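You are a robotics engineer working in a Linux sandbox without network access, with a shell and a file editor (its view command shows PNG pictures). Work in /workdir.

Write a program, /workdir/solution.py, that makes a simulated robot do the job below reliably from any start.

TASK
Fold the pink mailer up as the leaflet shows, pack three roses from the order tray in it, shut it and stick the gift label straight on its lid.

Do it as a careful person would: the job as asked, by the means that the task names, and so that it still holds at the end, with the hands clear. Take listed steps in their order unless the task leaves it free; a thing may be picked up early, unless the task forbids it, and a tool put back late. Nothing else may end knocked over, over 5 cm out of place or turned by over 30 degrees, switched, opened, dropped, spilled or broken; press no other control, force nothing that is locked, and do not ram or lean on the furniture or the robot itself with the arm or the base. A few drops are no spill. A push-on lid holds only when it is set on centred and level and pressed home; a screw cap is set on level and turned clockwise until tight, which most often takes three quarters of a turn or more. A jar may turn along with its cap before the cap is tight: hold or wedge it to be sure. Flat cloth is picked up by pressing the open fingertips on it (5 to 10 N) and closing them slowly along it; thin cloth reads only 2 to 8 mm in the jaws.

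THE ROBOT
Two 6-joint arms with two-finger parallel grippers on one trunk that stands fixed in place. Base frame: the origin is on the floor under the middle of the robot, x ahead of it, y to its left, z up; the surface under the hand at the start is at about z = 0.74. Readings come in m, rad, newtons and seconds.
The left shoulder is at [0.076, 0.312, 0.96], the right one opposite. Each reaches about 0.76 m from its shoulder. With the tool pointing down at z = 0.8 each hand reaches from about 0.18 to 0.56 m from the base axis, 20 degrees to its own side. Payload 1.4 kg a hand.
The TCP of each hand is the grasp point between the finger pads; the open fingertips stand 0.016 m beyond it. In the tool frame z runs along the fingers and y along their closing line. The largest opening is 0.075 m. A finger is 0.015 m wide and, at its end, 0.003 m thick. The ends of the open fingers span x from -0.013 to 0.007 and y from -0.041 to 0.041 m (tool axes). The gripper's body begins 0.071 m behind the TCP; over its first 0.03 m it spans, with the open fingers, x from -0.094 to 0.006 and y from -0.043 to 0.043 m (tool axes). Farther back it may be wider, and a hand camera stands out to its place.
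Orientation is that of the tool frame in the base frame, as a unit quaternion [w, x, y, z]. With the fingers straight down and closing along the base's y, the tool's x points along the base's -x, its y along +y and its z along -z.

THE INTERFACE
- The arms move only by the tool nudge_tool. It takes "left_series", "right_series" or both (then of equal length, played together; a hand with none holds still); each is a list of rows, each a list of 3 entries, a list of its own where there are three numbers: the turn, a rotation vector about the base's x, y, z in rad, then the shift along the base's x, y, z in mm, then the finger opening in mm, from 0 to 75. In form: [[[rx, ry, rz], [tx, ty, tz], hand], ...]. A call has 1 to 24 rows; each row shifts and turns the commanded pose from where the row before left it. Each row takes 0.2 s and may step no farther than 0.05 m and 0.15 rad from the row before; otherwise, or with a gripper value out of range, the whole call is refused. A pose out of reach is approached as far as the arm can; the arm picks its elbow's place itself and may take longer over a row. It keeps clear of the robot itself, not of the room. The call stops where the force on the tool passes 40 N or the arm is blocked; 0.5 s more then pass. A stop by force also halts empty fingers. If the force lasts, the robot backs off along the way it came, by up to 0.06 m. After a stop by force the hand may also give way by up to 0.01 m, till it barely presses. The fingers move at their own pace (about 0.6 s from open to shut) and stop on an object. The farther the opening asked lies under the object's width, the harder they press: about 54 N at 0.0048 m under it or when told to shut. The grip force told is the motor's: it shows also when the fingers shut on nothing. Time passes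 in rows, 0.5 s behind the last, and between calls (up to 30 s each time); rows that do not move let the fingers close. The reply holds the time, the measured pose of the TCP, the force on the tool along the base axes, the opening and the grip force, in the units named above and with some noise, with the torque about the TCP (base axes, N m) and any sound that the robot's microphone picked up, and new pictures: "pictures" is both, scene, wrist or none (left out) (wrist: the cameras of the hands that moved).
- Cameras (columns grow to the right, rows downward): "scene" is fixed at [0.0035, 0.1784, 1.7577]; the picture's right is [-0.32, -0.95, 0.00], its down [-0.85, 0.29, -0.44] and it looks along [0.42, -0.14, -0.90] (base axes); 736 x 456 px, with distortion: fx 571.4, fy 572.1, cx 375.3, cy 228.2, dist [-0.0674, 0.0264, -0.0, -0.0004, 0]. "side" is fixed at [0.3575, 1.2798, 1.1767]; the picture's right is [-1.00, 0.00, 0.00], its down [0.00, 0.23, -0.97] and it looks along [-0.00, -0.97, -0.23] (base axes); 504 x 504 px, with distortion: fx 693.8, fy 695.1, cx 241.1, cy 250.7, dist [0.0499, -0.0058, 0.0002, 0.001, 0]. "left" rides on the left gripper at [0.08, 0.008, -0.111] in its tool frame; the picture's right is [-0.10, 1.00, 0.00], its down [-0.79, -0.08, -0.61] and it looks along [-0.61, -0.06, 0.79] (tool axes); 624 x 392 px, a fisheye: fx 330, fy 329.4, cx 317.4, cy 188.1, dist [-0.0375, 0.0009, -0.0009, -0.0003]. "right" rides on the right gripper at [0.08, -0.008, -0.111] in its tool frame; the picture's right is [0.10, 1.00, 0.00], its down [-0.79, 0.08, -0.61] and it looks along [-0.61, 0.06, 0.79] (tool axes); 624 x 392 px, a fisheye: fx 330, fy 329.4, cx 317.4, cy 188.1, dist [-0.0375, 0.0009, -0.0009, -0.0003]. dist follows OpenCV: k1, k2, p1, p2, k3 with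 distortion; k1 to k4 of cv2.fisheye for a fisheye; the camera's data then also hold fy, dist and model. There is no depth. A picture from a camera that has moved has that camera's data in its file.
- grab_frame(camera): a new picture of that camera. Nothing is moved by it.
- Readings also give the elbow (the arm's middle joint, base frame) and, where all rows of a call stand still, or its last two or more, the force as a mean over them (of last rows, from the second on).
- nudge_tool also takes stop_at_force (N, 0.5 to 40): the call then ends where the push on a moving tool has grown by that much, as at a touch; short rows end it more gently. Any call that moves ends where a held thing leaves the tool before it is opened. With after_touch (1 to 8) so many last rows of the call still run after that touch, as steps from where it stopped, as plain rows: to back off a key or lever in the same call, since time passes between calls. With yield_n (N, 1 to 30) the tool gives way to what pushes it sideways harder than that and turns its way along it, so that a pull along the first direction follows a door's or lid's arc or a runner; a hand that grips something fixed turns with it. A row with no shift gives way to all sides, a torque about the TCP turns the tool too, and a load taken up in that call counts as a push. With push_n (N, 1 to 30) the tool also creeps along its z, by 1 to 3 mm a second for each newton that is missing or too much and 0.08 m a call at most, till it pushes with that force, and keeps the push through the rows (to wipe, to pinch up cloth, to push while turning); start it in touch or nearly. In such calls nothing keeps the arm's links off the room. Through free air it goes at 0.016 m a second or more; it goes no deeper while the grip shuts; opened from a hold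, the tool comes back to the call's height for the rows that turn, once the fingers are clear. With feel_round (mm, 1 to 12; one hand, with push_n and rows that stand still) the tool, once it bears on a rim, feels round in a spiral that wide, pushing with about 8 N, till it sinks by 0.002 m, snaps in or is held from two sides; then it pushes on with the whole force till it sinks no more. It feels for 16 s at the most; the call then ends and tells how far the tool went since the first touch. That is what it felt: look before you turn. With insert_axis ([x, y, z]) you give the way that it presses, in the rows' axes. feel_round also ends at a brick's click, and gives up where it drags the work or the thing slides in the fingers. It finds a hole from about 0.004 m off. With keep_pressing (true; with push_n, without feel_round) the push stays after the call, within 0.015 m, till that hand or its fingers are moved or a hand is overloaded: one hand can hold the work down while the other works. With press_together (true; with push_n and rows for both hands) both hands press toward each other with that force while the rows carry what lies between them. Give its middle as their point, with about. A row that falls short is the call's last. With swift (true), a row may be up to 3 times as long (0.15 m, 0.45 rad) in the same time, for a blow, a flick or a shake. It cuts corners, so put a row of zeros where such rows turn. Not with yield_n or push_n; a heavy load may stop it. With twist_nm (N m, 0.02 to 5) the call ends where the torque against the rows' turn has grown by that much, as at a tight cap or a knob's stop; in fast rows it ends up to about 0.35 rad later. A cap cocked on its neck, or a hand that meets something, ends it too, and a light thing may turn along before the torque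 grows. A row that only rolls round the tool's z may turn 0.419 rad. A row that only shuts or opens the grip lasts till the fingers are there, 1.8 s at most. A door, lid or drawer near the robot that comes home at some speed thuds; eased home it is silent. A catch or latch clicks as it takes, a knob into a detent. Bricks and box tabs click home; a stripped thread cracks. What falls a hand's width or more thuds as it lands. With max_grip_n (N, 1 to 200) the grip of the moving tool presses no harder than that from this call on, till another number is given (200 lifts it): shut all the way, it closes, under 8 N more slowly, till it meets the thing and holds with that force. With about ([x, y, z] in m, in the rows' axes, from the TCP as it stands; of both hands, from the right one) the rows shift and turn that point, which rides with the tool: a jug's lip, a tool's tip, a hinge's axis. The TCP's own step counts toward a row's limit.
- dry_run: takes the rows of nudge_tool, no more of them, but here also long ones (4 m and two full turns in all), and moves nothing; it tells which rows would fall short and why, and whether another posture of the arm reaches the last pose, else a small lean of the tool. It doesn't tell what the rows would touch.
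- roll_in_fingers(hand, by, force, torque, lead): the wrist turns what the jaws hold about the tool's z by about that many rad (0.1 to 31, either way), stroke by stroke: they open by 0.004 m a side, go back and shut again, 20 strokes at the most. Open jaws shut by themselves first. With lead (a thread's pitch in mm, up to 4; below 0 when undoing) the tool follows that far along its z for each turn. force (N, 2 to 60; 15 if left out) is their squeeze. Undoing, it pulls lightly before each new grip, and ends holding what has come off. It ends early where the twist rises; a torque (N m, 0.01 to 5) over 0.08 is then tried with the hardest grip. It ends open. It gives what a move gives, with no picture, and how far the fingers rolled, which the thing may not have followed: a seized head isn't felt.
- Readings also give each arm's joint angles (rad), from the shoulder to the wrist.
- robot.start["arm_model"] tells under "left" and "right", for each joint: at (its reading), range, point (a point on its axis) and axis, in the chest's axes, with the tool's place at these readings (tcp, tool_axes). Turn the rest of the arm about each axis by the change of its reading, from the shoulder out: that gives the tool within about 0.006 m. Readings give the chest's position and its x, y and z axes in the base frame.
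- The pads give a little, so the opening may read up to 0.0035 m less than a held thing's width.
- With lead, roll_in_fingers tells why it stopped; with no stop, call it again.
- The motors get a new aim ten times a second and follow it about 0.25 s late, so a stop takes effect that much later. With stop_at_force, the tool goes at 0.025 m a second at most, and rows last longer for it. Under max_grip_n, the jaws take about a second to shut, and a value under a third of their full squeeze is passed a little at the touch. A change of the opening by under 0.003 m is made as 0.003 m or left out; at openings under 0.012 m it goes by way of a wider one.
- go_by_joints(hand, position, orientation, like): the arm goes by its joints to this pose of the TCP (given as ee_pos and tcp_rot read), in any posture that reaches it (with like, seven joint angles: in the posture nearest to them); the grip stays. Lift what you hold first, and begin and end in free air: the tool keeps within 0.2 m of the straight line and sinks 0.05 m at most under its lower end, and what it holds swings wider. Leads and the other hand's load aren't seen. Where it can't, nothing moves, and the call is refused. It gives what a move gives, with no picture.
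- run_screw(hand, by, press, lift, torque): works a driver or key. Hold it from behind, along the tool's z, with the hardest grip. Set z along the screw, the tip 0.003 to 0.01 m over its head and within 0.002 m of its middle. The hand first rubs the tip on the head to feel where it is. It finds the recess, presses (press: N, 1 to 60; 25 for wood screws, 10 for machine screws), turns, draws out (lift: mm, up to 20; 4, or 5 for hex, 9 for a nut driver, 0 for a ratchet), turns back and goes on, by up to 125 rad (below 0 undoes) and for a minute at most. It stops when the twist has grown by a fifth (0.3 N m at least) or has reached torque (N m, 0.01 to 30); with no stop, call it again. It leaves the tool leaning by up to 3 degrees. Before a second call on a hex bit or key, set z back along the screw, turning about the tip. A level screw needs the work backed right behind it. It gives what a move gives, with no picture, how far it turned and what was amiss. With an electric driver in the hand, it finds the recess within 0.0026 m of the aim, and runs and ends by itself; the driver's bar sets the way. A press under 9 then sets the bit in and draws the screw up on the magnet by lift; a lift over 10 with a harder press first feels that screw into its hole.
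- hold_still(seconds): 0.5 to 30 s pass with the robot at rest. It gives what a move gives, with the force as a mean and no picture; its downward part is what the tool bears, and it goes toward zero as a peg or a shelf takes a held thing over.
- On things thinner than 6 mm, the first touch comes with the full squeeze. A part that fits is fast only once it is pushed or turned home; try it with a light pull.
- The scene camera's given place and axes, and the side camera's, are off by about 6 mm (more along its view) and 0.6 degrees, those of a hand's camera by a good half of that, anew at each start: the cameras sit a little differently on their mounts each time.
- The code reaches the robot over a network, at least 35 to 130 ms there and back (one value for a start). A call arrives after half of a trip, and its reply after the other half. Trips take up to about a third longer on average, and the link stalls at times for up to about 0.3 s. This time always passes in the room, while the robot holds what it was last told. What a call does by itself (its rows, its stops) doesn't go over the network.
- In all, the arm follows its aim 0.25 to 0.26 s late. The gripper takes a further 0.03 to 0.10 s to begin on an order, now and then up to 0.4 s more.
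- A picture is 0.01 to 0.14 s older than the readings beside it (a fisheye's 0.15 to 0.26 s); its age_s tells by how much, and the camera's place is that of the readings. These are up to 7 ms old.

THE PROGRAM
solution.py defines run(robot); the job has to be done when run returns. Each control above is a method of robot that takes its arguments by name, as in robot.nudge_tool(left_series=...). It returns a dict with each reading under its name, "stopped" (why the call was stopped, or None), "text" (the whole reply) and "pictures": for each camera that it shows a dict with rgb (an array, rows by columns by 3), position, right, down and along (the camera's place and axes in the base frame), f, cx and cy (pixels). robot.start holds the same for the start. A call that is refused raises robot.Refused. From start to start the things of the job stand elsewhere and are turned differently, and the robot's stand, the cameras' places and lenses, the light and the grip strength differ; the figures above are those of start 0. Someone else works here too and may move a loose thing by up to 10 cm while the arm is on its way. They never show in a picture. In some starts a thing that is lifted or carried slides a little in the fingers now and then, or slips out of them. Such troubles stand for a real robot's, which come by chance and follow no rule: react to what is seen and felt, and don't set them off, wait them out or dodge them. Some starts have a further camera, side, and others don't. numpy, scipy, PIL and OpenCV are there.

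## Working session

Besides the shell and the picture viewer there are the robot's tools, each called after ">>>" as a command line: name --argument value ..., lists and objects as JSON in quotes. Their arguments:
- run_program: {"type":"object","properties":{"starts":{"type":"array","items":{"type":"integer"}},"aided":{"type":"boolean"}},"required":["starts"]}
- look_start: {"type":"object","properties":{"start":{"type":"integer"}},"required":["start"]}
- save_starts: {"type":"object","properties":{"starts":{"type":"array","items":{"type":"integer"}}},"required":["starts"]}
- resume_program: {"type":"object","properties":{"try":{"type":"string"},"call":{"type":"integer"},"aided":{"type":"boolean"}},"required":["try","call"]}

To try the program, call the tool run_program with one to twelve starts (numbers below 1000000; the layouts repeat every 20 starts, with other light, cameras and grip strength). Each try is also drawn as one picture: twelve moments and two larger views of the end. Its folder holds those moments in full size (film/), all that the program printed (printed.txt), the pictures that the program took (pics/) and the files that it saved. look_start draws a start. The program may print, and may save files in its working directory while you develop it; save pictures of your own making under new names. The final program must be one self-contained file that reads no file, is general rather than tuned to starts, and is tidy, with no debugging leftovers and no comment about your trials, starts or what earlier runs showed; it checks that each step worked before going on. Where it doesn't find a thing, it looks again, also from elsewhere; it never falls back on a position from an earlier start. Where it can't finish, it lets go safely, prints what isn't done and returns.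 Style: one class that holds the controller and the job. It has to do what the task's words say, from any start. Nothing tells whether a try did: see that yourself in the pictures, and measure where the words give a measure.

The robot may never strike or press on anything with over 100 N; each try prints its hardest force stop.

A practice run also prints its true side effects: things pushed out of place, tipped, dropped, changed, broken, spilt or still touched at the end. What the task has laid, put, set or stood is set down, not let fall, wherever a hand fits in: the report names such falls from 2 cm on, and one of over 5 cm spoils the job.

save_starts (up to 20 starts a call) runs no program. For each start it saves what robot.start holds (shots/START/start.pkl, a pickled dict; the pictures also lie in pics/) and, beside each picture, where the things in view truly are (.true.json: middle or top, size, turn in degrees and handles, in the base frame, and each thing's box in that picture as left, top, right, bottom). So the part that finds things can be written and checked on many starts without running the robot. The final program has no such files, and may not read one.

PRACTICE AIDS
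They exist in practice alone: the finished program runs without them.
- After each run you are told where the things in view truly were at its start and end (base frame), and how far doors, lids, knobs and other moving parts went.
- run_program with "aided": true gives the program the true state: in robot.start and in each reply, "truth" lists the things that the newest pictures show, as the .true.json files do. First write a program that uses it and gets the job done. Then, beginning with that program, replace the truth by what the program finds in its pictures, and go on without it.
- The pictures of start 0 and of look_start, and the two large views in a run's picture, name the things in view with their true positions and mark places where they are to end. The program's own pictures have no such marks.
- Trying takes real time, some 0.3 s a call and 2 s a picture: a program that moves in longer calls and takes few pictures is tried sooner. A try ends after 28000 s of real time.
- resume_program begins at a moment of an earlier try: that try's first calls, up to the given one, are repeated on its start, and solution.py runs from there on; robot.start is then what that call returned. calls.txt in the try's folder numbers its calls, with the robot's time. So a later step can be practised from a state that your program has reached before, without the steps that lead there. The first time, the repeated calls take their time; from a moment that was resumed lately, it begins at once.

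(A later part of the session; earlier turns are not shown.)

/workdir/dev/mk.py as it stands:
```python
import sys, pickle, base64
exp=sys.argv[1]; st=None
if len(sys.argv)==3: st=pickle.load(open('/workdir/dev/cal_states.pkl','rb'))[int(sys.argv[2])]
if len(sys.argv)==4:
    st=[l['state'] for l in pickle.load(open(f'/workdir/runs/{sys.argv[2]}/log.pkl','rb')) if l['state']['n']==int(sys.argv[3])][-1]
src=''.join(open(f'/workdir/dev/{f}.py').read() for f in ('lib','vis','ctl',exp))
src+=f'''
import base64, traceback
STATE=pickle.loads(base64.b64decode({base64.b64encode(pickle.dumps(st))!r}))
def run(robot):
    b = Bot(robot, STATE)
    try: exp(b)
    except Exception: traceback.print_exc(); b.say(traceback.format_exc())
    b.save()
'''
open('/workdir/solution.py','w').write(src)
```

```bash
cd /workdir && cat src/g_job.py src/z_dev.py; cat exp/y2.py
```

```text
    # ------------------------------------------------------------------ the job

    def slide(self, sides, place, pull):
        """The hands that hold the mailer slide it to this origin and yaw."""
        paths = {side: [] for side in sides}
        for side, share in product(sides, np.linspace(0.1, 1, 10)):
            last = (paths[side] or [self.way[side]])[-1]
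            way = self.turned(self.way[side], 2, share * np.degrees(place[1] - self.yaw), (0, 0, 0))
            point = way.point + share * (place[0] - self.origin)
            ahead = (point - last.point) / max(np.linalg.norm(point - last.point), 0.001)
            paths[side].append(way._replace(point=point, force=way.force + pull * ahead, speed=6))
        self.move(paths, hold=2)
        self.origin, self.yaw = place

    def make_room(self, holder, *paths, own=()):
        """The holding hand slides the mailer to where the other can follow these paths, and itself later its own."""
        place = self.best_place([(-holder, path) for path in paths] + [(holder, path) for path in (*own, [self.way[holder]])])
        if place:
            out = np.maximum(-holder * self.to_mailer(place[0]), 0) * [0, -holder, 0]
            self.travel(-holder, self.shifted(self.aside(-holder), out))
            self.hold_down(holder, 2)
            self.slide([holder], place, 0.5)
            self.hold_down(holder)
            self.look(-holder)

    def lay_out_blank(self):
        """Both hands slide the flat blank to where there is room to fold it."""
        flat, grip = self.fold, self.path_grip_ear(LEFT, 19)
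        paths = [(RIGHT, self.path_press(RIGHT, *ON_BASE)), (LEFT, self.path_pry_ear(LEFT)), (LEFT, grip),
                 (LEFT, self.path_lift_wall(LEFT, grip[-1])), (RIGHT, self.path_press(RIGHT, *ON_FLAP))]
        self.fold = {**flat, ('wall', BACK): 24}
        paths.append((LEFT, self.path_turn_lid_over(LEFT)))
        self.fold = {**flat, ('wall', BACK): 95, 'tilt': 75, 'lift': 25}
        paths += [(LEFT, self.path_tip_over(LEFT)), (RIGHT, [self.on_front_wall(RIGHT, share) for share in (0, 0.3, 1)])]
        self.fold = flat
        place = self.best_place(paths)
        for _ in range(3):
            if not place or np.linalg.norm(place[0] - self.origin) + 0.15 * abs(place[1] - self.yaw) < 0.02:
                return
            for side in NAME:
                self.press(side, (0, 110, 3), (0, -5, 15), 6)
            self.slide(NAME, place, 2.5)
            for side in NAME:
                self.release(side)
            self.travel(RIGHT, self.aside(RIGHT))
            self.look(LEFT)

    def pry_ear(self, attempt):
        path = self.path_pry_ear(LEFT, (10, 11, 9, 12)[attempt])
        self.play(LEFT, path[:2])
        self.settle(LEFT)
        self.go(LEFT, *path[2:])
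        self.look(LEFT, {('ear', BACK, LEFT): 19})

    def lift_back_wall(self, _):
        ear = ('ear', BACK, LEFT)
        self.until(lambda: self.fold[ear] > 9, self.pry_ear, 'the back ear does not lift', 4)
        path = self.path_grip_ear(LEFT, self.fold[ear])
        if self.grip(LEFT, [self.drawn(path[0], 40), *path]):
            self.go(LEFT, *self.path_lift_wall(LEFT, path[-1]))
        self.look(LEFT, {ear: 35, ('wall', BACK): 24})

    def turn_lid_over(self, _):
        self.play(LEFT, self.path_turn_lid_over(LEFT))
        self.wait(10)
        self.go(LEFT, *self.path_leave_wall(LEFT))
        self.look(LEFT, {('wall', BACK): 98, ('ear', BACK, LEFT): -40, ('ear', BACK, RIGHT): -20})

    def tip_over(self, _):
        self.play(LEFT, self.path_tip_over(LEFT))
        self.origin = self.to_base((25, 0, 0))
        self.look(LEFT, {'tilt': 78, 'lift': 20, ('wall', BACK): 85})

    def raise_front_wall(self, _):
        self.until(lambda: self.fold['tilt'] > 55, self.tip_over, 'the mailer does not stay on its lid')
        if self.grip(RIGHT, [self.on_front_wall(RIGHT, 0, 60, height=height) for height in (80, 25)]):
            path = [self.on_front_wall(RIGHT, share) for share in np.linspace(0.1, 1, 10)]
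            self.go(RIGHT, *path, path[-1]._replace(force=3 * path[-1].force))
            self.hold_down(RIGHT)
            self.fold.update({'tilt': 0, 'lift': 0, ('wall', FRONT): 87})
        self.look(LEFT, {part: self.fold[part] for part in ('tilt', 'lift', ('wall', BACK))})

    def raise_walls(self):
        """Stands the back wall up, and the front wall, which the right hand goes on holding."""
        back = ('wall', BACK)
        self.press(RIGHT, *ON_BASE)
        self.look(LEFT)
        self.until(lambda: self.fold[back] > 14, self.lift_back_wall, 'the back wall does not lift')
        self.play(LEFT, self.path_flatten_ear(LEFT))
        self.release(RIGHT)
        self.press(RIGHT, *ON_FLAP)
        self.look(LEFT, {('ear', BACK, LEFT): 10, back: self.fold[back]})
        self.until(lambda: self.fold[back] > 70, self.turn_lid_over, 'the back wall does not stay up')
        self.release(RIGHT)
        self.travel(RIGHT, self.aside(RIGHT))
        self.until(lambda: self.fold['wall', FRONT] > 70, self.raise_front_wall, 'the front wall is not up')

    def nudge_back_wall(self, side, attempt):
        back = ('wall', BACK)
        self.play(side, self.path_nudge_wall(side, 87 + attempt if self.fold[back] < 87 else 90 - attempt))
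        self.look(side, {back: 87})

    def fold_ear(self, side, end, attempt):
        way_in, way_out = self.path_fold_ear(side, end, 162 + 6 * attempt)
        self.play(side, way_in)
        self.wait(3 + 6 * attempt)
        self.go(side, *way_out)
        self.look(side, {('ear', end, side): 85})

    def roll_side_wall(self, side, _):
        """Rolls the side wall over the ears; lightly pinched, its inner leaf is then drawn down into its slots."""
        path = self.path_roll(side)
        self.travel(side, path[0])
        if self.fold['outer', side] < 25:
            hold, held_at, moved = self.way[-side]._replace(speed=4), self.tip(-side), self.tip_up(side)
            self.go(side, *(self.shifted(way, moved) for way in path[1:3]))
            self.move({side: [self.shifted(path[3], moved)], -side: [hold]})
            self.origin = self.to_base((self.tip(-side) - held_at) * [1, 1, 0])
            path = self.path_roll(side)[4:]
        self.go(side, *path, hold=2)
        self.go(side, self.at(side, (-12, 85, 30), (0, -33, 0)), hold=8, max_grip_n=6)
        self.go(side, self.at(side, (-12, 85, 14), (0, -33, 0), 0, (0, 0, -14), speed=3), hold=2)
        self.go(side, *self.path_take_side_wall(side, -12, 20, 33)[1:], hold=3, max_grip_n=200)
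        self.release(side, draw=70)
        self.look(side, {('outer', side): 90, ('top', side): 78, ('inner', side): 101})
        if self.clicks < 2 and self.fold['outer', side] > 80:
            self.press(side, *ON_RIDGE)
            self.release(side, draw=30)

    def lock_side(self, side):
        """Folds one side's ears in and locks its wall over them."""
        self.make_room(-side, self.path_roll(side), *(sum(self.path_fold_ear(side, end), []) for end in (BACK, FRONT)),
                       self.path_press(side, *ON_RIDGE))
        for end in (BACK, FRONT):
            self.until(lambda: self.fold['ear', end, side] > 70, lambda attempt: self.fold_ear(side, end, attempt),
                       'an ear does not stay folded in')
        self.until(lambda: abs(self.fold['wall', BACK] - 87) < 3.5, lambda attempt: self.nudge_back_wall(side, attempt),
                   'the back wall does not stand upright', 6)
        self.clicks = 0
        self.until(lambda: self.clicks >= 2, lambda attempt: self.roll_side_wall(side, attempt),
                   f'the {NAME[side]} wall does not lock')
        self.fold.update({('top', side): 80, ('inner', side): 99, ('ear', BACK, side): 90, ('ear', FRONT, side): 90})
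        self.look(side)

    def take_side_wall(self, side, *place):
        """A hand takes hold of its side's locked wall and presses the mailer on the table."""
        for _ in range(3):
            if self.grip(side, self.path_take_side_wall(side, *place), 6, 12):
                return self.hold_down(side)
            self.look(side)
        raise self.Failed('the mailer cannot be held')

    def hand_over(self, side, *place):
        """This hand takes the mailer over from the other."""
        self.make_room(-side, self.path_take_side_wall(side, *place))
        self.take_side_wall(side, *place)
        self.release(-side, 28, 70)
        self.look(-side)

    def fold_mailer(self):
        self.lay_out_blank()
        self.raise_walls()
        self.lock_side(LEFT)
        self.hand_over(LEFT, -5, 28, 33)
        self.lock_side(RIGHT)

    def inside(self, place):
        return (np.abs(self.to_mailer(place)[:2]) < (54, 85)).all()

    def seek_roses(self, attempt):
        """Looks for the roses that are not packed: on the tray, and then all over the table."""
        middle, half = self.things['tray'].middle, 0.14
        if attempt:
            self.park(LEFT)
            scene = self.scene_view()
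            self.find_tray([scene])
            places = [place for place in self.find_roses([scene], (0.42, 0.25), 0.32) if not self.inside(place)]
            middle = min(places or [middle], key=lambda place: np.linalg.norm(place - middle))
        self.note_roses([place for place in self.find_roses([self.look_at(LEFT, middle + [0, 0, 0.06])], middle, half)
                         if not self.inside(place)])

    def take_rose(self, lean):
        """Lifts the farthest rose; tells whether it is in the fingers."""
        self.roses = []
        self.until(lambda: self.roses, self.seek_roses, 'no rose is found')
        number = np.argmax(np.linalg.norm(self.roses - self.shoulder(LEFT), axis=1))
        place = self.roses[number]
        down = min((self.on_rose(place, spin, lean, 64, 2, 12) for spin in sorted(range(-150, 151, 10), key=abs)),
                   key=lambda way: self.awkward(LEFT, [way, self.eased(way, 80)], 'tray', f'rose {number}'))
        self.travel(LEFT, self.eased(self.drawn(down, 45), 25))
        if self.from_above([self.hand_view(LEFT)], 0.035, place, (0.012, 0.012), 0.002)[1]['red'].mean() < 0.5:
            return False
        self.go(LEFT, down, hold=2)
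        self.settle(LEFT)
        self.go(LEFT, down._replace(gap=0), hold=8, max_grip_n=10)
        held = 30 < self.gap(LEFT) < 56
        self.go(LEFT, self.eased(down._replace(gap=0 if held else 64), 80, 15))
        return held

    def pack_rose(self, slot):
        if self.take_rose(slot[3]):
            self.load[LEFT] = 38
            self.play(LEFT, self.path_set_rose(slot))
            self.load[LEFT] = 0
            way_out = self.path_set_rose(slot, self.gap(LEFT) + 7)[::-1]
            self.go(LEFT, *way_out[:1] * 3, *way_out)
        places = self.find_roses([self.look_at(LEFT, self.to_base((0, 0, 50)))], self.origin, 0.11)
        self.packed = sum(map(self.inside, places))

    def pack_roses(self):
        self.make_room(LEFT, self.path_take_side_wall(RIGHT), own=map(self.path_set_rose, SLOTS))
        self.release(LEFT, 28, 70)
        self.look(LEFT)
        for number, slot in enumerate(SLOTS):
            self.until(lambda: self.packed > number, lambda _: self.pack_rose(slot), 'a rose is not in the mailer', 5)
        self.note_roses([])
        self.go(LEFT, self.way[LEFT], max_grip_n=200)
        self.look(LEFT)

    def bend_wing(self, side):
        if self.grip(side, [self.on_wing(side, self.fold['wing', side], 50, draw) for draw in (90, 0)]):
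            self.go(side, *self.path_bend_wing(side))
            self.release(side, 30, 80)
        self.look(side, {('wing', side): 35, 'lid': self.fold['lid']})

    def pinch_wing(self, side, attempt):
        way_in, way_out = self.path_pinch_wing(side)
        self.play(side, way_in, hold=5 + 15 * attempt)
        self.go(side, *way_out)
        self.look(side, {('wing', side): 94, 'lid': self.fold['lid']})

    def fold_wing(self, side):
        wing = ('wing', side)
        self.make_room(-side, [self.on_wing(side, 0, 50, 90)], self.path_bend_wing(side), sum(self.path_pinch_wing(side), []))
        self.until(lambda: self.fold[wing] > 20, lambda _: self.bend_wing(side), 'a wing of the lid does not bend')
        self.until(lambda: self.fold[wing] > 89, lambda attempt: self.pinch_wing(side, attempt),
                   'a wing of the lid does not stay folded in')

    def bend_tuck(self, _):
        lid, tuck = self.fold['lid'], self.fold['tuck']
        if self.grip(RIGHT, [self.on_tuck(RIGHT, lid, tuck, 60, radius) for radius in (80, 33)]):
            self.go(RIGHT, *self.path_bend_tuck(RIGHT))
            self.release(RIGHT, 40, 55)
        self.look(RIGHT, {'lid': -8, 'tuck': 65})

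    def lower_lid(self, _):
        self.play(RIGHT, self.path_lower_lid(RIGHT))
        self.look(RIGHT, {'lid': 39, 'tuck': self.fold['tuck']})

    def shut_lid(self, _):
        self.until(lambda: self.fold['lid'] > 25, self.lower_lid, 'the lid does not come down')
        self.play(RIGHT, self.path_shut_lid(RIGHT))
        self.look(RIGHT, {'lid': 90, 'tuck': 89})

    def shut_mailer(self):
        self.take_side_wall(RIGHT)
        self.look(LEFT)
        self.fold_wing(LEFT)
        self.hand_over(LEFT)
        self.make_room(LEFT, [self.on_tuck(RIGHT, 0, 0, 60, 80)], self.path_bend_tuck(RIGHT)[:6])
        self.until(lambda: self.fold['tuck'] > 50, self.bend_tuck, 'the tuck does not stay bent')
        self.fold_wing(RIGHT)
        upright, self.fold = self.fold, {**self.fold, 'lid': 39}
        shutting, self.fold = self.path_shut_lid(RIGHT), upright
        self.make_room(LEFT, self.path_lower_lid(RIGHT), shutting, self.path_lay_label(self.label_hold(), self.to_base(LABEL_PLACE)),
                       own=[self.path_press(LEFT, *ON_RIDGE)])
        self.release(LEFT, 28, 70)
        self.look(LEFT)
        self.press(LEFT, *ON_RIDGE)
        self.look(RIGHT)
        self.until(lambda: self.fold['lid'] > 85, self.shut_lid, 'the lid does not stay shut')
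        self.release(LEFT)
        self.look(LEFT)

    def seek_label(self, attempt):
        if attempt:
            self.park(RIGHT)
            self.find_label([self.scene_view()])
        place, yaw = self.label
        return self.find_label([self.look_at(RIGHT, place)], place, (0.16, 0.16), 0.001, np.degrees(yaw) + np.arange(-7, 7.5, 0.5))

    def take_label(self):
        """Peels the label off the feeder by the end that stands out; gives the hold."""
        if not any(map(self.seek_label, range(3))):
            raise self.Failed('the label is not found')
        hold = self.label_hold()
        self.play(RIGHT, [self.on_label(*self.label, hold, u, z, 24) for u, z in ((-70, 25), (-26, 1))])
        self.settle(RIGHT)
        self.go(RIGHT, self.on_label(*self.label, hold, -25, 6), hold=6, max_grip_n=30)
        self.go(RIGHT, *(self.on_label(*self.label, hold, u, z, speed=4) for u, z in PEEL))
        return hold

    def stick_label(self):
        hold, middle = self.take_label(), self.to_base(LABEL_PLACE)
        self.load[RIGHT] = 50
        self.travel(RIGHT, self.path_lay_label(hold, middle)[0])
        self.load[RIGHT] = 0
        self.settle(RIGHT)
        self.look_at(LEFT, middle + [0, 0, 0.05])
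        self.go(RIGHT, *self.path_lay_label(hold, middle))
        for u in (20, 0, -15, -30):
            path = [way._replace(gap=24) for way in self.path_press(LEFT, np.add(LABEL_PLACE, (u, 0, 5)), (0, 5, 20), 6)]
            if u > 0:
                self.play(LEFT, path)
                self.go(RIGHT, *(self.on_label(middle, self.yaw, hold, u, z, 12, 3) for u, z in (*[(-26, 13)] * 4, (-38, 16), (-55, 18))))
                self.travel(RIGHT, self.aside(RIGHT))
            self.go(LEFT, *path[1:], path[-1], *path[2:0:-1])
        self.release(LEFT)
        self.look_at(LEFT, middle)

import pickle, base64, traceback, time
np.set_printoptions(precision=1, suppress=True, linewidth=200)
TN = {'front wall': ('wall', FRONT), 'back wall': ('wall', BACK), 'lid': 'lid', 'tuck flap': 'tuck'}
for _s, _n in NAME.items():
    TN.update({_n + ' front ear': ('ear', FRONT, _s), _n + ' back ear': ('ear', BACK, _s), _n + ' outer wall': ('outer', _s), _n + ' wall top': ('top', _s), _n + ' inner wall': ('inner', _s), _n + ' lid wing': ('wing', _s)})
SHORT = {v: ''.join(w[0] for w in k.split()) for k, v in TN.items()}; SHORT.update(tuck='tk', tilt='tilt', lift='lift', roll='roll')
def plain(x):
    if isinstance(x, (Way, Block, View)): return ['#' + type(x).__name__, *map(plain, x)]
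    if isinstance(x, dict): return {k: plain(v) for k, v in x.items()}
    if isinstance(x, (list, tuple)): return type(x)(map(plain, x))
    if isinstance(x, np.ndarray) and x.ndim == 3 and x.dtype == np.uint8: return ['#png', cv2.imencode('.png', x)[1].tobytes()]
    if isinstance(x, np.ndarray) and x.ndim == 2 and x.dtype == bool: return ['#mask', cv2.imencode('.png', np.uint8(x))[1].tobytes()]
    return x
def rich(x):
    if isinstance(x, list) and x and isinstance(x[0], str) and x[0][:1] == '#':
        if x[0] == '#png': return cv2.imdecode(np.frombuffer(x[1], np.uint8), 1)
        if x[0] == '#mask': return cv2.imdecode(np.frombuffer(x[1], np.uint8), 0) > 0
        return globals()[x[0][1:]](*map(rich, x[1:]))
    if isinstance(x, dict): return {k: rich(v) for k, v in x.items()}
    if isinstance(x, (list, tuple)): return type(x)(map(rich, x))
    return x
def r0(x): return str(np.round(x).astype(int).tolist()).replace(' ', '')
class Stop(BaseException): pass
class Spy:
    def __init__(s, robot, dev): s.__dict__.update(r=robot, d=dev)
    def __getattr__(s, name):
        f = getattr(s.r, name)
        if name in ('start', 'Refused'): return f
        def call(**kw):
            o = f(**kw); s.d.n += 1; s.d.note(o)
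            if name not in ('dry_run', 'grab_frame'):
                extra = [l for l in o['text'].split('\n') if not l.startswith(('t:', 'left_', 'right_', 'chest', 'stops so far', 'left joints', 'right joints'))]
                if extra: s.d.say('   !!', s.d.n, str(extra)[:300])
            return o
        return call
class Dev(Packer):
    def __init__(s, robot, state=None):
        s.txt = open('log.txt', 'w'); s.pk = open('log.pkl', 'wb'); s.n = 0; s.true = {}; s.shown = {}; s.T = {}; s.last_truth = []
        super().__init__(robot); s.robot = Spy(robot, s)
        if state: s.__dict__.update(state)
        s.note(robot.start)
    def say(s, *a): print(*a, file=s.txt, flush=True)
    def note(s, o):
        if not o.get('truth'): return
        s.last_truth = o['truth']; s.T.update({t['name']: t for t in o['truth']})
        roses = [t for t in o['truth'] if t['name'] == 'rose']
        if roses: s.T['roses'] = roses
        T = {t['name'][12:]: t for t in o['truth'] if t['name'].startswith('pink mailer')}
        s.true.update({TN[k]: t['now'] for k, t in T.items() if k in TN})
        m = T.get('')
        if m:
            y = np.radians(m['yaw'] + 90); U = np.array([np.cos(y), np.sin(y), 0])
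            if abs(m['tilt']) < 2:
                def uz(n): p = (np.array(T[n]['pivot']) - m['centre']) * 1000; return complex(p @ U, p[2])
                for n in T:
                    if 'back wall' not in T and n in ('left back ear', 'right back ear', 'lid'): s.true['wall', BACK] = np.degrees(np.angle(uz(n) - 54))
                    if 'front wall' not in T and n in ('left front ear', 'right front ear'): s.true['wall', FRONT] = np.degrees(np.angle(-np.conj(uz(n) + 54)))
                w = np.exp(1j * np.radians(s.true.get(('wall', BACK), 0)))
                for n in T:
                    if 'lid' not in T and n in ('left lid wing', 'right lid wing', 'tuck flap'): s.true['lid'] = np.degrees(np.angle((uz(n) - 54 - 57.3 * w) / w))
            c, sn = s.unit(m['tilt'])
            K = {'front wall': (54 - 108 * c, 0), 'back wall': (54, 0), 'left outer wall': (54 - 54 * c, 88.3), 'right outer wall': (54 - 54 * c, -88.3)}
            a = [(54 - 54 * c, 0)] + [v for k, v in K.items() if k in T]; b = [m['centre'][:2]] + [T[k]['pivot'][:2] for k in K if k in T]
            a = np.array(a) / 1000 @ [1, 1j]; b = np.array(b) @ [1, 1j]
            y = np.angle(np.sum((b - b.mean()) * np.conj(a - a.mean())) + 0.003 * np.exp(1j * y)); o = b.mean() - a.mean() * np.exp(1j * y)
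            g = getattr(s, 'gauge', (0, 0)); o = o * np.exp(1j * g[1]) + g[0]; s.pose = np.array([o.real, o.imag, 0.74]), y + g[1]; s.true.update(tilt=m['tilt'], lift=round(1000 * (m['centre'][2] - .7415) - 54 * sn) * (m['tilt'] > 3))
    def news(s):
        now = {SHORT[k]: round(v) for k, v in s.true.items()}
        if hasattr(s, 'pose'): now['box'] = r0([*s.to_mailer(s.pose[0])[:2], np.degrees(s.pose[1] - s.yaw)])
        out = ' '.join(f'{k}={v}' for k, v in sorted(now.items()) if s.shown.get(k, 0) != v); s.shown = now
        return out
    def state(s): return {k: v for k, v in s.__dict__.items() if k not in ('robot', 'reply', 'pk', 'txt')}
    def mark(s, tag, **kw):
        pickle.dump(plain(dict(tag=tag, n=s.n, state=s.state(), reply={k: v for k, v in s.reply.items() if k != 'pictures'}, **kw)), s.pk); s.pk.flush()
    def move(s, paths, hold=0, **options):
        st = [f for f in traceback.extract_stack()[:-1] if f.name not in ('go', 'move')]
        tag = st[-1].name
        if getattr(s, 'watch', 0) and tag != 'travel' and s.last_truth: options.setdefault('pictures', 'wrist')
        super().move(paths, hold, **options); t = s.news()
        for h, p in paths.items():
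            tip = s.tip(h)
            if tag != 'travel' or getattr(s, 'loud', 0): s.say(f"{s.n} {tag} {NAME[h][0]} {r0(tip)} d={r0(tip - s.to_mailer(p[-1].point))} F={r0(np.array(s.reply[NAME[h] + '_contact_force']) @ s.rot(2, s.yaw))} g={s.gap(h):.1f} {t}"); t = ''
        if t: s.say(s.n, tag, t)
    def snap(s, cam='side'):
        if cam in s.robot.start['pictures'] or cam in getattr(s, 'cams', ()): s.robot.grab_frame(camera=cam)
    def fit_errors(s, sights):
        ok = super().fit_errors(sights); s.say('fit', ok, np.array(s.last_score), s.news())
        if not ok: s.mark('sights', sights=sights)
        elif hasattr(s, 'pose'): d = s.yaw - s.pose[1]; s.gauge = s.origin[:2] @ [1, 1j] - s.pose[0][:2] @ [1, 1j] * np.exp(1j * d), d; s.pose = s.origin, s.yaw
        return ok
    def survey(s, views):
        ok = super().survey(views); s.mark('survey', views=views[:1] if ok or len(views) == 1 else views); return ok
    def fit_mailer(s, views, changed):
        who = traceback.extract_stack()[-3].name; s.mark('fit', views=views, changed=changed, who=who); s.say(s.n, 'LOOK', who, s.news())
        s.origin, s.yaw = s.pose; s.fold.update(s.true)
        if s.fold['tilt'] < 5: s.fold['tilt'] = 0
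        s.news(); s.mark(who)
    def look_at(s, side, target):
        v = super().look_at(side, target); s.mark('at', view=v, target=target, who=traceback.extract_stack()[-2].name); return v
    def find_roses(s, views, middle, half):
        r = super().find_roses(views, middle, half); g = getattr(s, 'gauge', (0, 0))
        T = [(t['centre'][:2] @ np.array([1, 1j]) * np.exp(1j * g[1]) + g[0], t['tilt']) for t in s.T.get('roses', [])]
        s.say(s.n, 'roses', [r0(s.to_mailer(p)[:2]) for p in r], 'true', [r0([*s.to_mailer(np.array([p.real, p.imag, 0]))[:2], t]) for p, t in T]); return r
    def tip_up(s, side):
        r = super().tip_up(side); s.say('   edge', r0(s.last_score)); return r
    def best_place(s, *a):
        p = super().best_place(*a); s.say('place', r0([*s.origin[:2] * 1000, np.degrees(s.yaw)]), p and r0([*p[0][:2] * 1000, np.degrees(p[1])]), r0(s.last_score)); return p
    def route(s, side, start, goal, gap):
        c = super().route(side, start, goal, gap); room = s.clearance(side, np.linspace(c[:-1], c[1:], 15, axis=1), gap).ravel()
        if room.min() < min(8, room[0] - 2, room[-1] - 2): s.say('   tight route', NAME[side], r0([room[0], room.min(), room[-1], room.argmin()]))
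        return c
def run(robot):
    st = rich(pickle.loads(base64.b64decode(STATE)))
    if st: st = min(st, key=lambda x: np.abs(np.r_[x[0]['left_joint angles'], x[0]['right_joint angles']] - np.r_[robot.start['left_joint angles'], robot.start['right_joint angles']]).sum())[1]
    b = Exp(robot, st)
    if not st: b.cams = list(robot.start['pictures'])
    try: b.exp()
    except Stop: b.say('stop')
    except Exception as e: b.say('EXC', repr(e), [f'{f.name}:{f.lineno}' for f in traceback.extract_tb(e.__traceback__)][2:])
    b.say('end t', b.reply['t'], 'cpu', round(time.process_time()))
class Exp(Dev):
    def exp(s):
        s.watch = 1
        for f in ('calibrate', 'fold_mailer', 'pack_roses', 'shut_mailer', 'stick_label'): getattr(s, f)(); s.mark(f); s.say('=====', f, s.n, s.reply['t'])
```

```bash
cd /workdir && cat mk.py ed.py off.py lg mo py tmp/v.py; cat dry.py; ls runs | tail -20; du -sh runs; df -h . | tail -1
```

```text
"""mk.py EXP [RUN:TAG-or-CALL ...]"""
import sys, pickle, base64, glob
def source(): return ''.join(open(f).read() for f in sorted(glob.glob('/workdir/src/[a-y]_*.py')))
def marks(run):
    with open(sorted(glob.glob(f'/workdir/runs/{run}') or glob.glob(f'/workdir/runs/{run}*'))[0] + '/log.pkl', 'rb') as f:
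        while True:
            try: yield pickle.load(f)
            except EOFError: return
if __name__ == '__main__':
    st = []
    for a in sys.argv[2:]:
        run, key = a.split(':')
        l = [l for l in marks(run) if key in (str(l['n']), l['tag'])][-1]
        st.append((l['reply'], l['state'])); print(run, 'call', l['n'], l['tag'])
    src = source() + open('/workdir/src/z_dev.py').read() + open(f'/workdir/exp/{sys.argv[1]}.py').read() + f'\nSTATE = {base64.b64encode(pickle.dumps(st))!r}\n'
    compile(src, 'solution.py', 'exec'); open('/workdir/solution.py', 'w').write(src)
"""from ed import *: sub(old, new) in whichever source holds it; put(text) replaces methods by name"""
import glob, re
FILES = sorted(glob.glob('/workdir/src/*.py'))
def sub(old, new, count=1):
    hits = [(f, open(f).read()) for f in FILES if old in open(f).read()]
    n = sum(s.count(old) for _, s in hits)
    if n != count and count: print(f'!! {n} hits for', old[:70]); return
    for f, s in hits: open(f, 'w').write(s.replace(old, new))
def span(s, name):
    m = re.search(r'^(    @\w+\n)?    def %s\(.*?\n(?=\n*(    [@d#]|\S|\Z))' % name, s, re.S | re.M)
    return m and m.span()
def put(text, after=None):
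    for part in re.split(r'\n\n(?=    [@d])', text.strip('\n')):
        name = re.search(r'def (\w+)', part)[1]
        for key, add in ((name, 0), (after, 1)):
            f = next((f for f in FILES[:-1] if key and span(open(f).read(), key)), None)
            if f:
                s = open(f).read(); a, b = span(s, key)
                open(f, 'w').write((s[:b] + '\n' if add else s[:a]) + part + '\n' + s[b:]); break
        else: print('!! no place for', name)
        after = name
def drop(*names):
    for name in names:
        f = next(f for f in FILES[:-1] if span(open(f).read(), name)); s = open(f).read(); a, b = span(s, name); open(f, 'w').write(s[:a - 1] + s[b:])
def show(*names):
    for name in names:
        for f in FILES[:-1]:
            s = open(f).read()
            if span(s, name): print(s[slice(*span(s, name))])
if __name__ == '__main__':
    import sys; show(*sys.argv[1:])
"""offline helpers: from off import *"""
import sys, pickle, json, glob, io, time
sys.path.insert(0, '/workdir'); sys.path.append('/workdir/dev')
import mk
from mont import mont
from mk import marks
_src = mk.source() + open('/workdir/src/z_dev.py').read()
open('/workdir/tmp/whole.py', 'w').write(_src)
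exec(compile(_src, '/workdir/tmp/whole.py', 'exec'), globals())
np.set_printoptions(precision=1, suppress=True, linewidth=200)
class Fake:
    class Refused(Exception): pass
    def __init__(s, n): s.start = pickle.load(open(f'/workdir/shots/{n}/start.pkl', 'rb'))
    def grab_frame(s, camera): return s.start
def bot(x=.35, y=0, yaw=0, n=5):
    b = Packer(Fake(n)); b.origin = np.array([x, y, .74]); b.yaw = np.radians(yaw); return b
def setfold(b, **kw):
    for k in b.fold:
        n = k if isinstance(k, str) else k[0]
        if n == 'wall': n = 'front' if k[1] == FRONT else 'back'
        if n in kw: b.fold[k] = kw[n]
def truth(n):
    T = {}
    for f in glob.glob(f'/workdir/shots/{n}/pics/*.true.json'):
        j = json.load(open(f)); j = j['things'] if isinstance(j, dict) else j
        for t in j: T[(t['name'], *np.round(t['centre'], 2)) if t['name'] == 'rose' else t['name']] = t
    return T

_B = None
def revive(m):
    global _B
    _B = _B or Fake(5)
    m = rich(m); b = Packer(_B); b.__dict__.update(m['state']); b.reply = m['reply']; return b, m
def runs(prefix): return sorted((d.split('/')[-1] for p in prefix.split() for d in glob.glob(f'/workdir/runs/{p}*')))
def draw(b, v, things=True, mask=True):
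    im = v.picture['rgb'][..., ::-1].copy()
    if mask and v.hidden is not None: cv2.drawContours(im, cv2.findContours(np.uint8(v.hidden), cv2.RETR_LIST, cv2.CHAIN_APPROX_NONE)[0], -1, (255, 255, 0), 1)
    for k, t in (b.things.items() if things else []):
        c = np.array([[-1, -1, -1], [-1, 1, -1], [-1, 1, -.06], [-1, -1, -.06]] if k == 'leaflet' else [[1, 1, 1], [1, -1, 1], [-1, -1, 1], [-1, 1, 1]])
        if k != 'trunk': cv2.polylines(im, [np.int32(b.project(v, t.middle + c * t.half @ t.axes.T))], True, (0, 255, 0), 1)
    return im
#!/bin/bash
for r in $(ls /workdir/runs | tail -${1:-1}); do echo $r; cut -c1-330 /workdir/runs/$r/log.txt | tail -${T:-999}; done
#!/bin/bash
# mo CAM N : montage of the last N pictures of a camera of the last run
d=/workdir/runs/$(ls /workdir/runs | tail -1); [ -n "$R" ] && d=$(ls -d /workdir/runs/$R*)
python3 - $1 $(ls $d/pics/*$1.png | tail -$2 | head -${H:-99}) <<'PY'
import sys, os, cv2; sys.path.insert(0, '/workdir/dev'); from mont import mont
s = float(os.environ.get('S', 0.7)); c = int(os.environ.get('C', 4))
if sys.argv[1] == 'side': mont([cv2.imread(f)[130:400, 70:430] for f in sys.argv[2:]], '/workdir/tmp/a.png', c, int(540 * s), int(405 * s))
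else: mont(sys.argv[2:], '/workdir/tmp/a.png', c, int(624 * s), int(392 * s))
PY
#!/bin/bash
cd /workdir; PYTHONPATH=$PYTHONPATH:/workdir python3 "$@"
from off import *
run, a, z = sys.argv[1], int(sys.argv[2]), int(sys.argv[3]); ims = []
for m in marks(run):
    if m['tag'] in ('fit', 'at') and a <= m['n'] <= z:
        b, m = revive(m)
        for v in m.get('views') or [m['view']]: ims.append(draw(b, v, False, False))
mont(ims, 'tmp/a.png', 3, 520, 326)
"""dry.py [START]: runs solution.py on a kinematic stand-in (start pictures only)"""
import sys, os, pickle, json, glob, runpy, numpy as np
n = int(sys.argv[1]) if len(sys.argv) > 1 else 12
G = runpy.run_path('/workdir/solution.py'); os.makedirs('/workdir/tmp/dry', exist_ok=True); os.chdir('/workdir/tmp/dry')
class Kin:
    class Refused(Exception): pass
    def __init__(s):
        s.start = pickle.load(open(f'/workdir/shots/{n}/start.pkl', 'rb'))
        j = json.load(open(glob.glob(f'/workdir/shots/{n}/pics/*scene.true.json')[0])); s.start['truth'] = j['things'] if isinstance(j, dict) else j
        s.p = G['Packer'](s); s.now = dict(s.start); s.cmd = dict(s.p.command)
    def grab_frame(s, camera): return dict(pictures=s.now['pictures'], text='', truth=s.now['truth'])
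    def hold_still(s, seconds): return dict(s.now)
    def nudge_tool(s, **kw):
        for h, name in G['NAME'].items():
            for r, t, g in kw.get(name + '_series', []):
                assert np.linalg.norm(r) <= .15 and np.linalg.norm(t) <= 50 and 0 <= g <= 75
                s.cmd[h] = s.cmd[h][0] + np.array(t) / 1000, s.p.matrix(r) @ s.cmd[h][1]
                q = s.p.solve(h, *s.cmd[h]); s.now[name + '_finger_gap'] = max(g, 2.5) / 1000; s.now[name + '_ee_pos'] = s.cmd[h][0]; s.now['t'] += .2
                s.now[name + '_joint angles'] = [-h * q[0], q[1], 0, q[2], q[3], h * q[4] + np.pi / 2, h * q[5]]
        s.now['text'] = 't: '; s.now['t'] += .6; return dict(s.now)
D = G['Dev']; D.fit_errors = lambda s, x: setattr(s, 'last_score', 0) or True; D.fit_mailer = lambda *a, **k: True
_s = D.survey; D.survey = lambda s, v: _s(s, v[:1]) or 1
_g = G['Packer'].grip; G['Packer'].grip = lambda s, *a, **k: _g(s, *a[:2], 0, 99)
_r = G['Packer'].roll_side_wall; G['Packer'].roll_side_wall = lambda s, *a: (_r(s, *a), setattr(s, 'clicks', 2))
G['Packer'].pack_rose = (lambda f: lambda s, slot: (f(s, slot), setattr(s, 'packed', G['SLOTS'].index(slot) + 1)))(G['Packer'].pack_rose); G['Packer'].take_rose = (lambda f: lambda s, l: f(s, l) or 1)(G['Packer'].take_rose)
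G['Packer'].look_at = (lambda f: lambda s, *a: (f(s, *a), s.scene_view()._replace(hidden=np.zeros((456, 736), bool)))[1])(G['Packer'].look_at)
G['run'](Kin()); print(open('log.txt').read()[-int(os.environ.get('T', 1500)):])
066_start5
067_start5
068_start5
071_start0
071_start18
072_start12
072_start15
072_start5
073_start12
074_start12
074_start15
074_start5
075_start12
075_start15
075_start18
075_start5
076_start12
076_start18
076_start5
076_start9
2.3G	runs
/dev/vda        252G  3.8G   78G   5% /
```

```bash
cd /workdir && for r in 076_start12 076_start18 076_start5 076_start9; do echo == $r; grep -n -A1 -E "roll_side_wall|click" runs/$r/log.txt | cut -c1-210 | grep -v '^--' | tail -34 | head -34; done | head -120
```

```text
== 076_start12
105:268 roll_side_wall l [-9,199,6] d=[3,2,-2] F=[1,2,3] g=0.0 box=[1,-3,0] lift=5 low=0
106:269 roll_side_wall l [-8,193,24] d=[3,-3,2] F=[0,3,-3] g=0.0 box=[0,-4,0] fw=88 lift=0 liw=6 low=12 lwt=7 row=1 rwt=1 tilt=0
107:269 roll_side_wall r [-56,-54,22] d=[-1,-4,-2] F=[-2,-5,10] g=2.3 
108-   !! 272 ['stopped in row 10 (left hand): the held thing left the tool; the commanded pose is now the measured one']
109:273 roll_side_wall l [-15,79,28] d=[-3,1,-2] F=[-3,3,1] g=14.3 box=[-1,0,-1] bw=87 l=2 lbe=90 lfe=90 liw=100 low=90 lwt=79
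110:   !! 274 ['heard: click, click']
111:274 roll_side_wall l [-15,86,28] d=[-3,1,-2] F=[-2,2,0] g=9.3 box=[-1,1,-1] lwt=80
112:275 roll_side_wall l [-17,84,11] d=[-5,-1,-3] F=[2,0,16] g=9.3 bw=88 fw=87 liw=99 lwt=81
113:276 roll_side_wall l [-12,85,22] d=[0,0,2] F=[0,1,-3] g=25.6 box=[-2,2,0] bw=86 l=4 lfe=89 liw=98 lwt=82
114-277 release l [-49,86,81] d=[1,1,2] F=[3,-2,-2] g=25.6 lfe=90
116:283 LOOK roll_side_wall 
117-289 LOOK lock_side 
144:335 roll_side_wall r [-6,-201,7] d=[4,-3,-1] F=[-3,-4,2] g=0.0 box=[1,2,1] liw=99 row=0
145:336 roll_side_wall r [-5,-196,21] d=[5,1,-1] F=[-1,-1,-4] g=0.0 box=[2,2,1] lift=0 liw=98 riw=6 row=12 rwt=7 tilt=0
146:336 roll_side_wall l [-6,85,29] d=[-1,5,0] F=[-6,4,11] g=8.7 
147-   !! 339 ['stopped in row 10 (right hand): the held thing left the tool; the commanded pose is now the measured one']
148:340 roll_side_wall r [-18,-76,26] d=[-6,2,-4] F=[0,-2,-3] g=13.9 box=[3,0,1] bw=89 fw=85 l=0 rbe=89 rfe=90 riw=100 row=89 rwt=73
149:341 roll_side_wall r [-17,-84,28] d=[-5,1,-2] F=[-1,-2,-1] g=13.9 box=[2,0,1] bw=87 fw=87 tilt=1
150-   !! 342 ['stopped in row 8 (right hand): the force on the tool passed its limit at 40 N (the readings are from after the stop); the commanded pose is now the measured one']
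151:EXC Failed('the arm met something') ['fold_mailer:1351', 'lock_side:1326', 'until:892', '<lambda>:1326', 'roll_side_wall:1308', 'go:419', 'move:1575', 'move:414']
152-end t 620.6 cpu 25
== 076_start18
111:283 roll_side_wall l [-16,78,27] d=[-4,0,-3] F=[2,-1,-2] g=12.7 box=[2,1,-2] bw=87 l=1 lbe=90 lfe=90 liw=103 low=90 lwt=71
112:284 roll_side_wall l [-16,85,26] d=[-4,0,-4] F=[1,-1,0] g=12.5 l=0
113:   !! 285 ['heard: click, click']
114:285 roll_side_wall l [-20,87,4] d=[-8,2,-10] F=[-2,-1,12] g=9.2 box=[2,2,-1] bw=88 liw=99 lwt=81
115:286 roll_side_wall l [-11,87,18] d=[1,2,-2] F=[2,-3,-2] g=25.0 box=[1,4,0] lfe=89 liw=98
116-287 release l [-48,86,78] d=[2,1,0] F=[3,-3,-1] g=25.0 box=[2,4,0]
117:293 LOOK roll_side_wall 
118-299 LOOK lock_side 
143:345 roll_side_wall r [-11,-199,7] d=[-1,-2,-1] F=[1,-4,-2] g=0.0 box=[1,2,1] lift=5
144:346 roll_side_wall r [-13,-194,19] d=[-4,2,-3] F=[1,0,-3] g=0.0 fw=87 lift=0 lwt=83 riw=6 row=13 rwt=7 tilt=2
145:346 roll_side_wall l [-8,85,26] d=[2,4,0] F=[-1,5,10] g=8.8 
146-   !! 349 ['stopped in row 9 (right hand): the held thing left the tool; the commanded pose is now the measured one']
147:350 roll_side_wall r [-19,-78,27] d=[-7,0,-3] F=[0,-1,1] g=12.3 box=[3,-1,2] fw=88 l=-2 rbe=90 rfe=90 riw=104 row=90 rwt=71 tilt=1
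148:351 roll_side_wall r [-18,-84,27] d=[-6,1,-3] F=[1,0,0] g=12.3 bw=86
149:352 roll_side_wall r [-17,-87,8] d=[-5,-2,-6] F=[-1,0,9] g=9.0 bw=88 fw=86 riw=110 rwt=70 tilt=0
150:353 roll_side_wall r [-11,-85,22] d=[1,0,2] F=[3,1,-2] g=25.5 box=[0,-1,0] bw=89 fw=87 riw=109
151-354 release r [-50,-85,79] d=[0,0,0] F=[4,1,-1] g=25.5 bw=88 fw=85
153:360 LOOK roll_side_wall 
154-361 travel fw=86 l=1 riw=108
161:370 roll_side_wall r [-14,-76,30] d=[-2,2,0] F=[-3,-1,2] g=13.8 box=[2,-1,1] fw=88 riw=117 rwt=54
162:371 roll_side_wall r [-13,-85,30] d=[-1,0,0] F=[-4,-1,2] g=8.5 box=[2,0,1] riw=121 rwt=59
163:372 roll_side_wall r [-14,-86,24] d=[-2,-1,10] F=[-9,-1,28] g=8.5 riw=119 rwt=61
164:373 roll_side_wall r [-14,-78,20] d=[-2,7,0] F=[2,1,-1] g=25.5 box=[0,-1,0] bw=87 fw=85 rbe=89 rfe=89 riw=109 row=89 rwt=52
165-374 release r [-51,-83,79] d=[0,2,0] F=[3,0,-1] g=25.7 box=[-1,-1,0] bw=88 fw=86 riw=72 row=52 rwt=26
167:380 LOOK roll_side_wall 
168-381 travel bw=88
170:383 roll_side_wall r [-21,-51,33] d=[-9,27,3] F=[-1,3,5] g=57.0 box=[-1,-1,0] bw=89 fw=87 rbe=88 rfe=92 riw=109 row=71 rwt=10
171:384 roll_side_wall r [-20,-79,33] d=[-8,6,3] F=[0,3,2] g=57.8 riw=105 rwt=14
172-   !! 385 ['stopped in row 6 (right hand): the held thing left the tool; the commanded pose is now the measured one']
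173:386 roll_side_wall r [-23,-92,6] d=[-11,-7,-8] F=[0,0,10] g=52.2 fw=83 rbe=87 rfe=88 riw=78 row=61 rwt=24
174:387 roll_side_wall r [-26,-90,10] d=[-14,-5,-10] F=[5,0,-4] g=51.5 box=[-4,-5,-1] bw=88 fw=82 liw=97 row=66 rwt=17 tilt=1
175-388 release r [-58,-108,63] d=[-8,-23,-16] F=[12,-4,-13] g=51.5 box=[-32,-50,-6] lift=21 liw=95 lwt=86 rbe=88 row=77 rwt=-3 tilt=13
178:395 LOOK roll_side_wall 
179-EXC Failed('the right wall does not lock') ['fold_mailer:1351', 'lock_side:1326', 'until:894']
== 076_start5
86:249 roll_side_wall l [-9,200,7] d=[1,2,-1] F=[-2,3,3] g=0.0 box=[2,-2,0] fw=87 lift=6
87:250 roll_side_wall l [-10,194,22] d=[1,-3,0] F=[0,2,-3] g=0.0 box=[1,-3,0] fw=88 lift=0 liw=6 low=13 lwt=7 row=1 rwt=1 tilt=0
88:250 roll_side_wall r [-55,-58,23] d=[-5,-4,-1] F=[-3,-4,5] g=2.2 
89-   !! 253 ['stopped in row 9 (left hand): the held thing left the tool; the commanded pose is now the measured one']
90:254 roll_side_wall l [-15,81,26] d=[-3,3,-4] F=[0,0,-1] g=14.1 box=[1,0,0] bw=86 l=1 lbe=90 lfe=90 liw=101 low=90 lwt=78
91:   !! 255 ['heard: click, click']
92:255 roll_side_wall l [-16,87,27] d=[-4,2,-3] F=[1,1,-1] g=9.0 box=[1,1,0] bw=88 l=0 liw=100 lwt=80
93:256 roll_side_wall l [-19,84,23] d=[-7,-1,9] F=[-5,1,21] g=9.0 
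94:257 roll_side_wall l [-12,85,20] d=[0,0,0] F=[3,-3,-2] g=25.0 box=[1,2,0] bw=90 l=-2 liw=97 lwt=82
95-258 release l [-50,85,78] d=[1,0,-1] F=[3,-3,-1] g=25.0 
97:264 LOOK roll_side_wall 
98-270 LOOK lock_side 
125:314 roll_side_wall r [-11,-199,8] d=[-1,-3,0] F=[2,-4,0] g=0.0 box=[1,4,0]
126:315 roll_side_wall r [-13,-194,22] d=[-3,0,0] F=[0,-2,-4] g=0.0 box=[2,4,0] lift=0 riw=6 row=12 rwt=7 tilt=0
127:315 roll_side_wall l [-4,87,27] d=[-1,5,-2] F=[-1,4,9] g=8.7 
128-   !! 318 ['stopped in row 10 (right hand): the held thing left the tool; the commanded pose is now the measured one']
129:319 roll_side_wall r [-16,-79,28] d=[-4,-1,-2] F=[-2,-3,1] g=13.6 box=[2,1,1] bw=86 fw=86 lwt=83 rbe=89 rfe=89 riw=105 row=90 rwt=71
130:320 roll_side_wall r [-17,-86,28] d=[-5,-1,-2] F=[-2,-3,0] g=8.7 box=[2,0,1] bw=88 rbe=90 rfe=90 riw=108 rwt=73
131:321 roll_side_wall r [-18,-86,23] d=[-6,-1,9] F=[-8,-1,26] g=8.8 riw=102 rwt=78
132:   !! 322 ['heard: click, click']
133:322 roll_side_wall r [-11,-84,21] d=[1,1,1] F=[3,1,-2] g=25.2 box=[1,0,0] bw=90 fw=90 riw=98 rwt=81
134-323 release r [-51,-86,79] d=[-1,-1,0] F=[2,0,-2] g=25.2 bw=86 fw=89
136:329 LOOK roll_side_wall 
137-335 LOOK lock_side 
== 076_start9
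99:275 roll_side_wall l [-5,201,7] d=[3,5,-1] F=[-2,5,3] g=0.0 box=[2,-3,-1] low=0 rfe=2
100:276 roll_side_wall l [-4,194,22] d=[4,-1,0] F=[-1,2,-4] g=0.0 box=[1,-5,-1] fw=87 lift=0 liw=7 low=12 lwt=8 row=1 rwt=1 tilt=0
101:276 roll_side_wall r [-55,-53,22] d=[1,-3,0] F=[-2,-8,12] g=2.2 
102-   !! 279 ['stopped in row 10 (left hand): the held thing left the tool; the commanded pose is now the measured one']
103:280 roll_side_wall l [-14,81,28] d=[-2,3,-2] F=[0,1,-1] g=14.2 box=[1,0,-1] bw=85 l=2 lbe=90 lfe=90 liw=109 low=90 lwt=70
104:281 roll_side_wall l [-14,86,28] d=[-2,1,-2] F=[0,0,0] g=8.9 liw=110
105:   !! 282 ['heard: click, click']
106:282 roll_side_wall l [-15,85,26] d=[-3,0,12] F=[-7,2,23] g=9.0 fw=86 l=3 liw=100 lwt=80
107:283 roll_side_wall l [-11,85,20] d=[1,0,0] F=[2,-2,-1] g=25.0 box=[0,1,-1] bw=89 fw=87 l=-3 liw=98 lwt=81
108-284 release l [-49,85,79] d=[1,0,0] F=[3,-2,-1] g=25.0 
110:290 LOOK roll_side_wall 
111-296 LOOK lock_side 
137:340 roll_side_wall r [-11,-198,8] d=[-1,-3,0] F=[2,-3,-2] g=0.0 box=[1,3,0] lift=5 tilt=6
138:341 roll_side_wall r [-12,-194,21] d=[-2,1,-1] F=[0,-1,-3] g=0.0 box=[2,3,0] bw=89 fw=87 lift=0 riw=6 row=13 rwt=7 tilt=0
139:341 roll_side_wall l [-2,86,30] d=[2,2,1] F=[-2,5,11] g=8.6 
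140-   !! 344 ['stopped in row 9 (right hand): the held thing left the tool; the commanded pose is now the measured one']
141:345 roll_side_wall r [-18,-77,28] d=[-6,1,-2] F=[-3,-3,1] g=12.5 box=[1,1,1] bw=88 fw=88 l=-3 rbe=90 rfe=90 riw=102 row=90 rwt=71
142:346 roll_side_wall r [-17,-86,28] d=[-5,-1,-2] F=[-2,-2,2] g=8.9 fw=86 riw=107 rwt=73
143:   !! 347 ['heard: click, click']
144:347 roll_side_wall r [-19,-84,22] d=[-7,1,8] F=[-7,-1,26] g=9.0 fw=88 riw=100 rwt=80
145:348 roll_side_wall r [-13,-84,19] d=[-1,1,-1] F=[2,2,-1] g=25.0 box=[-1,0,0] bw=87 fw=89 riw=98 rwt=81
146-349 release r [-49,-83,79] d=[1,2,0] F=[2,0,-1] g=25.0 bw=89
148:355 LOOK roll_side_wall 
149-361 LOOK lock_side 
```

```bash
cd /workdir && sed -n 152,162p runs/076_start18/log.txt | cut -c1-220; grep -l -E "ON_RIDGE|ridge" exp/*.py | tail; for r in runs/07[2-5]*; do echo == $r; grep -E -B1 -A2 "click" $r/log.txt | cut -c1-170; done
```

```text
355 travel l=0
360 LOOK roll_side_wall 
361 travel fw=86 l=1 riw=108
362 play r [2,-84,71] d=[2,1,2] F=[0,-1,2] g=0.0 bw=87
363 settle r [0,-84,69] d=[0,1,0] F=[1,0,1] g=0.0 
364 press r [0,-86,61] d=[0,-1,0] F=[0,1,15] g=0.0 
365 release r [-2,-102,87] d=[6,-2,1] F=[0,1,-1] g=0.0 bw=88
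   !! 368 ['stopped in row 14 (right hand): the held thing left the tool; the commanded pose is now the measured one']
   !! 369 ['stopped in row 1 (right hand): the held thing left the tool; the commanded pose is now the measured one']
370 roll_side_wall r [-14,-76,30] d=[-2,2,0] F=[-3,-1,2] g=13.8 box=[2,-1,1] fw=88 riw=117 rwt=54
371 roll_side_wall r [-13,-85,30] d=[-1,0,0] F=[-4,-1,2] g=8.5 box=[2,0,1] riw=121 rwt=59
exp/x23.py
== runs/072_start12
== runs/072_start15
== runs/072_start5
== runs/073_start12
== runs/074_start12
== runs/074_start15
== runs/074_start5
== runs/075_start12
== runs/075_start15
269 settle l [0,85,70] d=[0,0,1] F=[1,0,1] g=0.0 
   !! 270 ['heard: click, click']
270 press l [-1,85,60] d=[-1,0,-1] F=[-1,2,16] g=0.0 bw=87 l=2 liw=99 lwt=80
271 release l [-6,89,91] d=[2,-4,2] F=[3,-1,-1] g=0.0 
== runs/075_start18
== runs/075_start5
```

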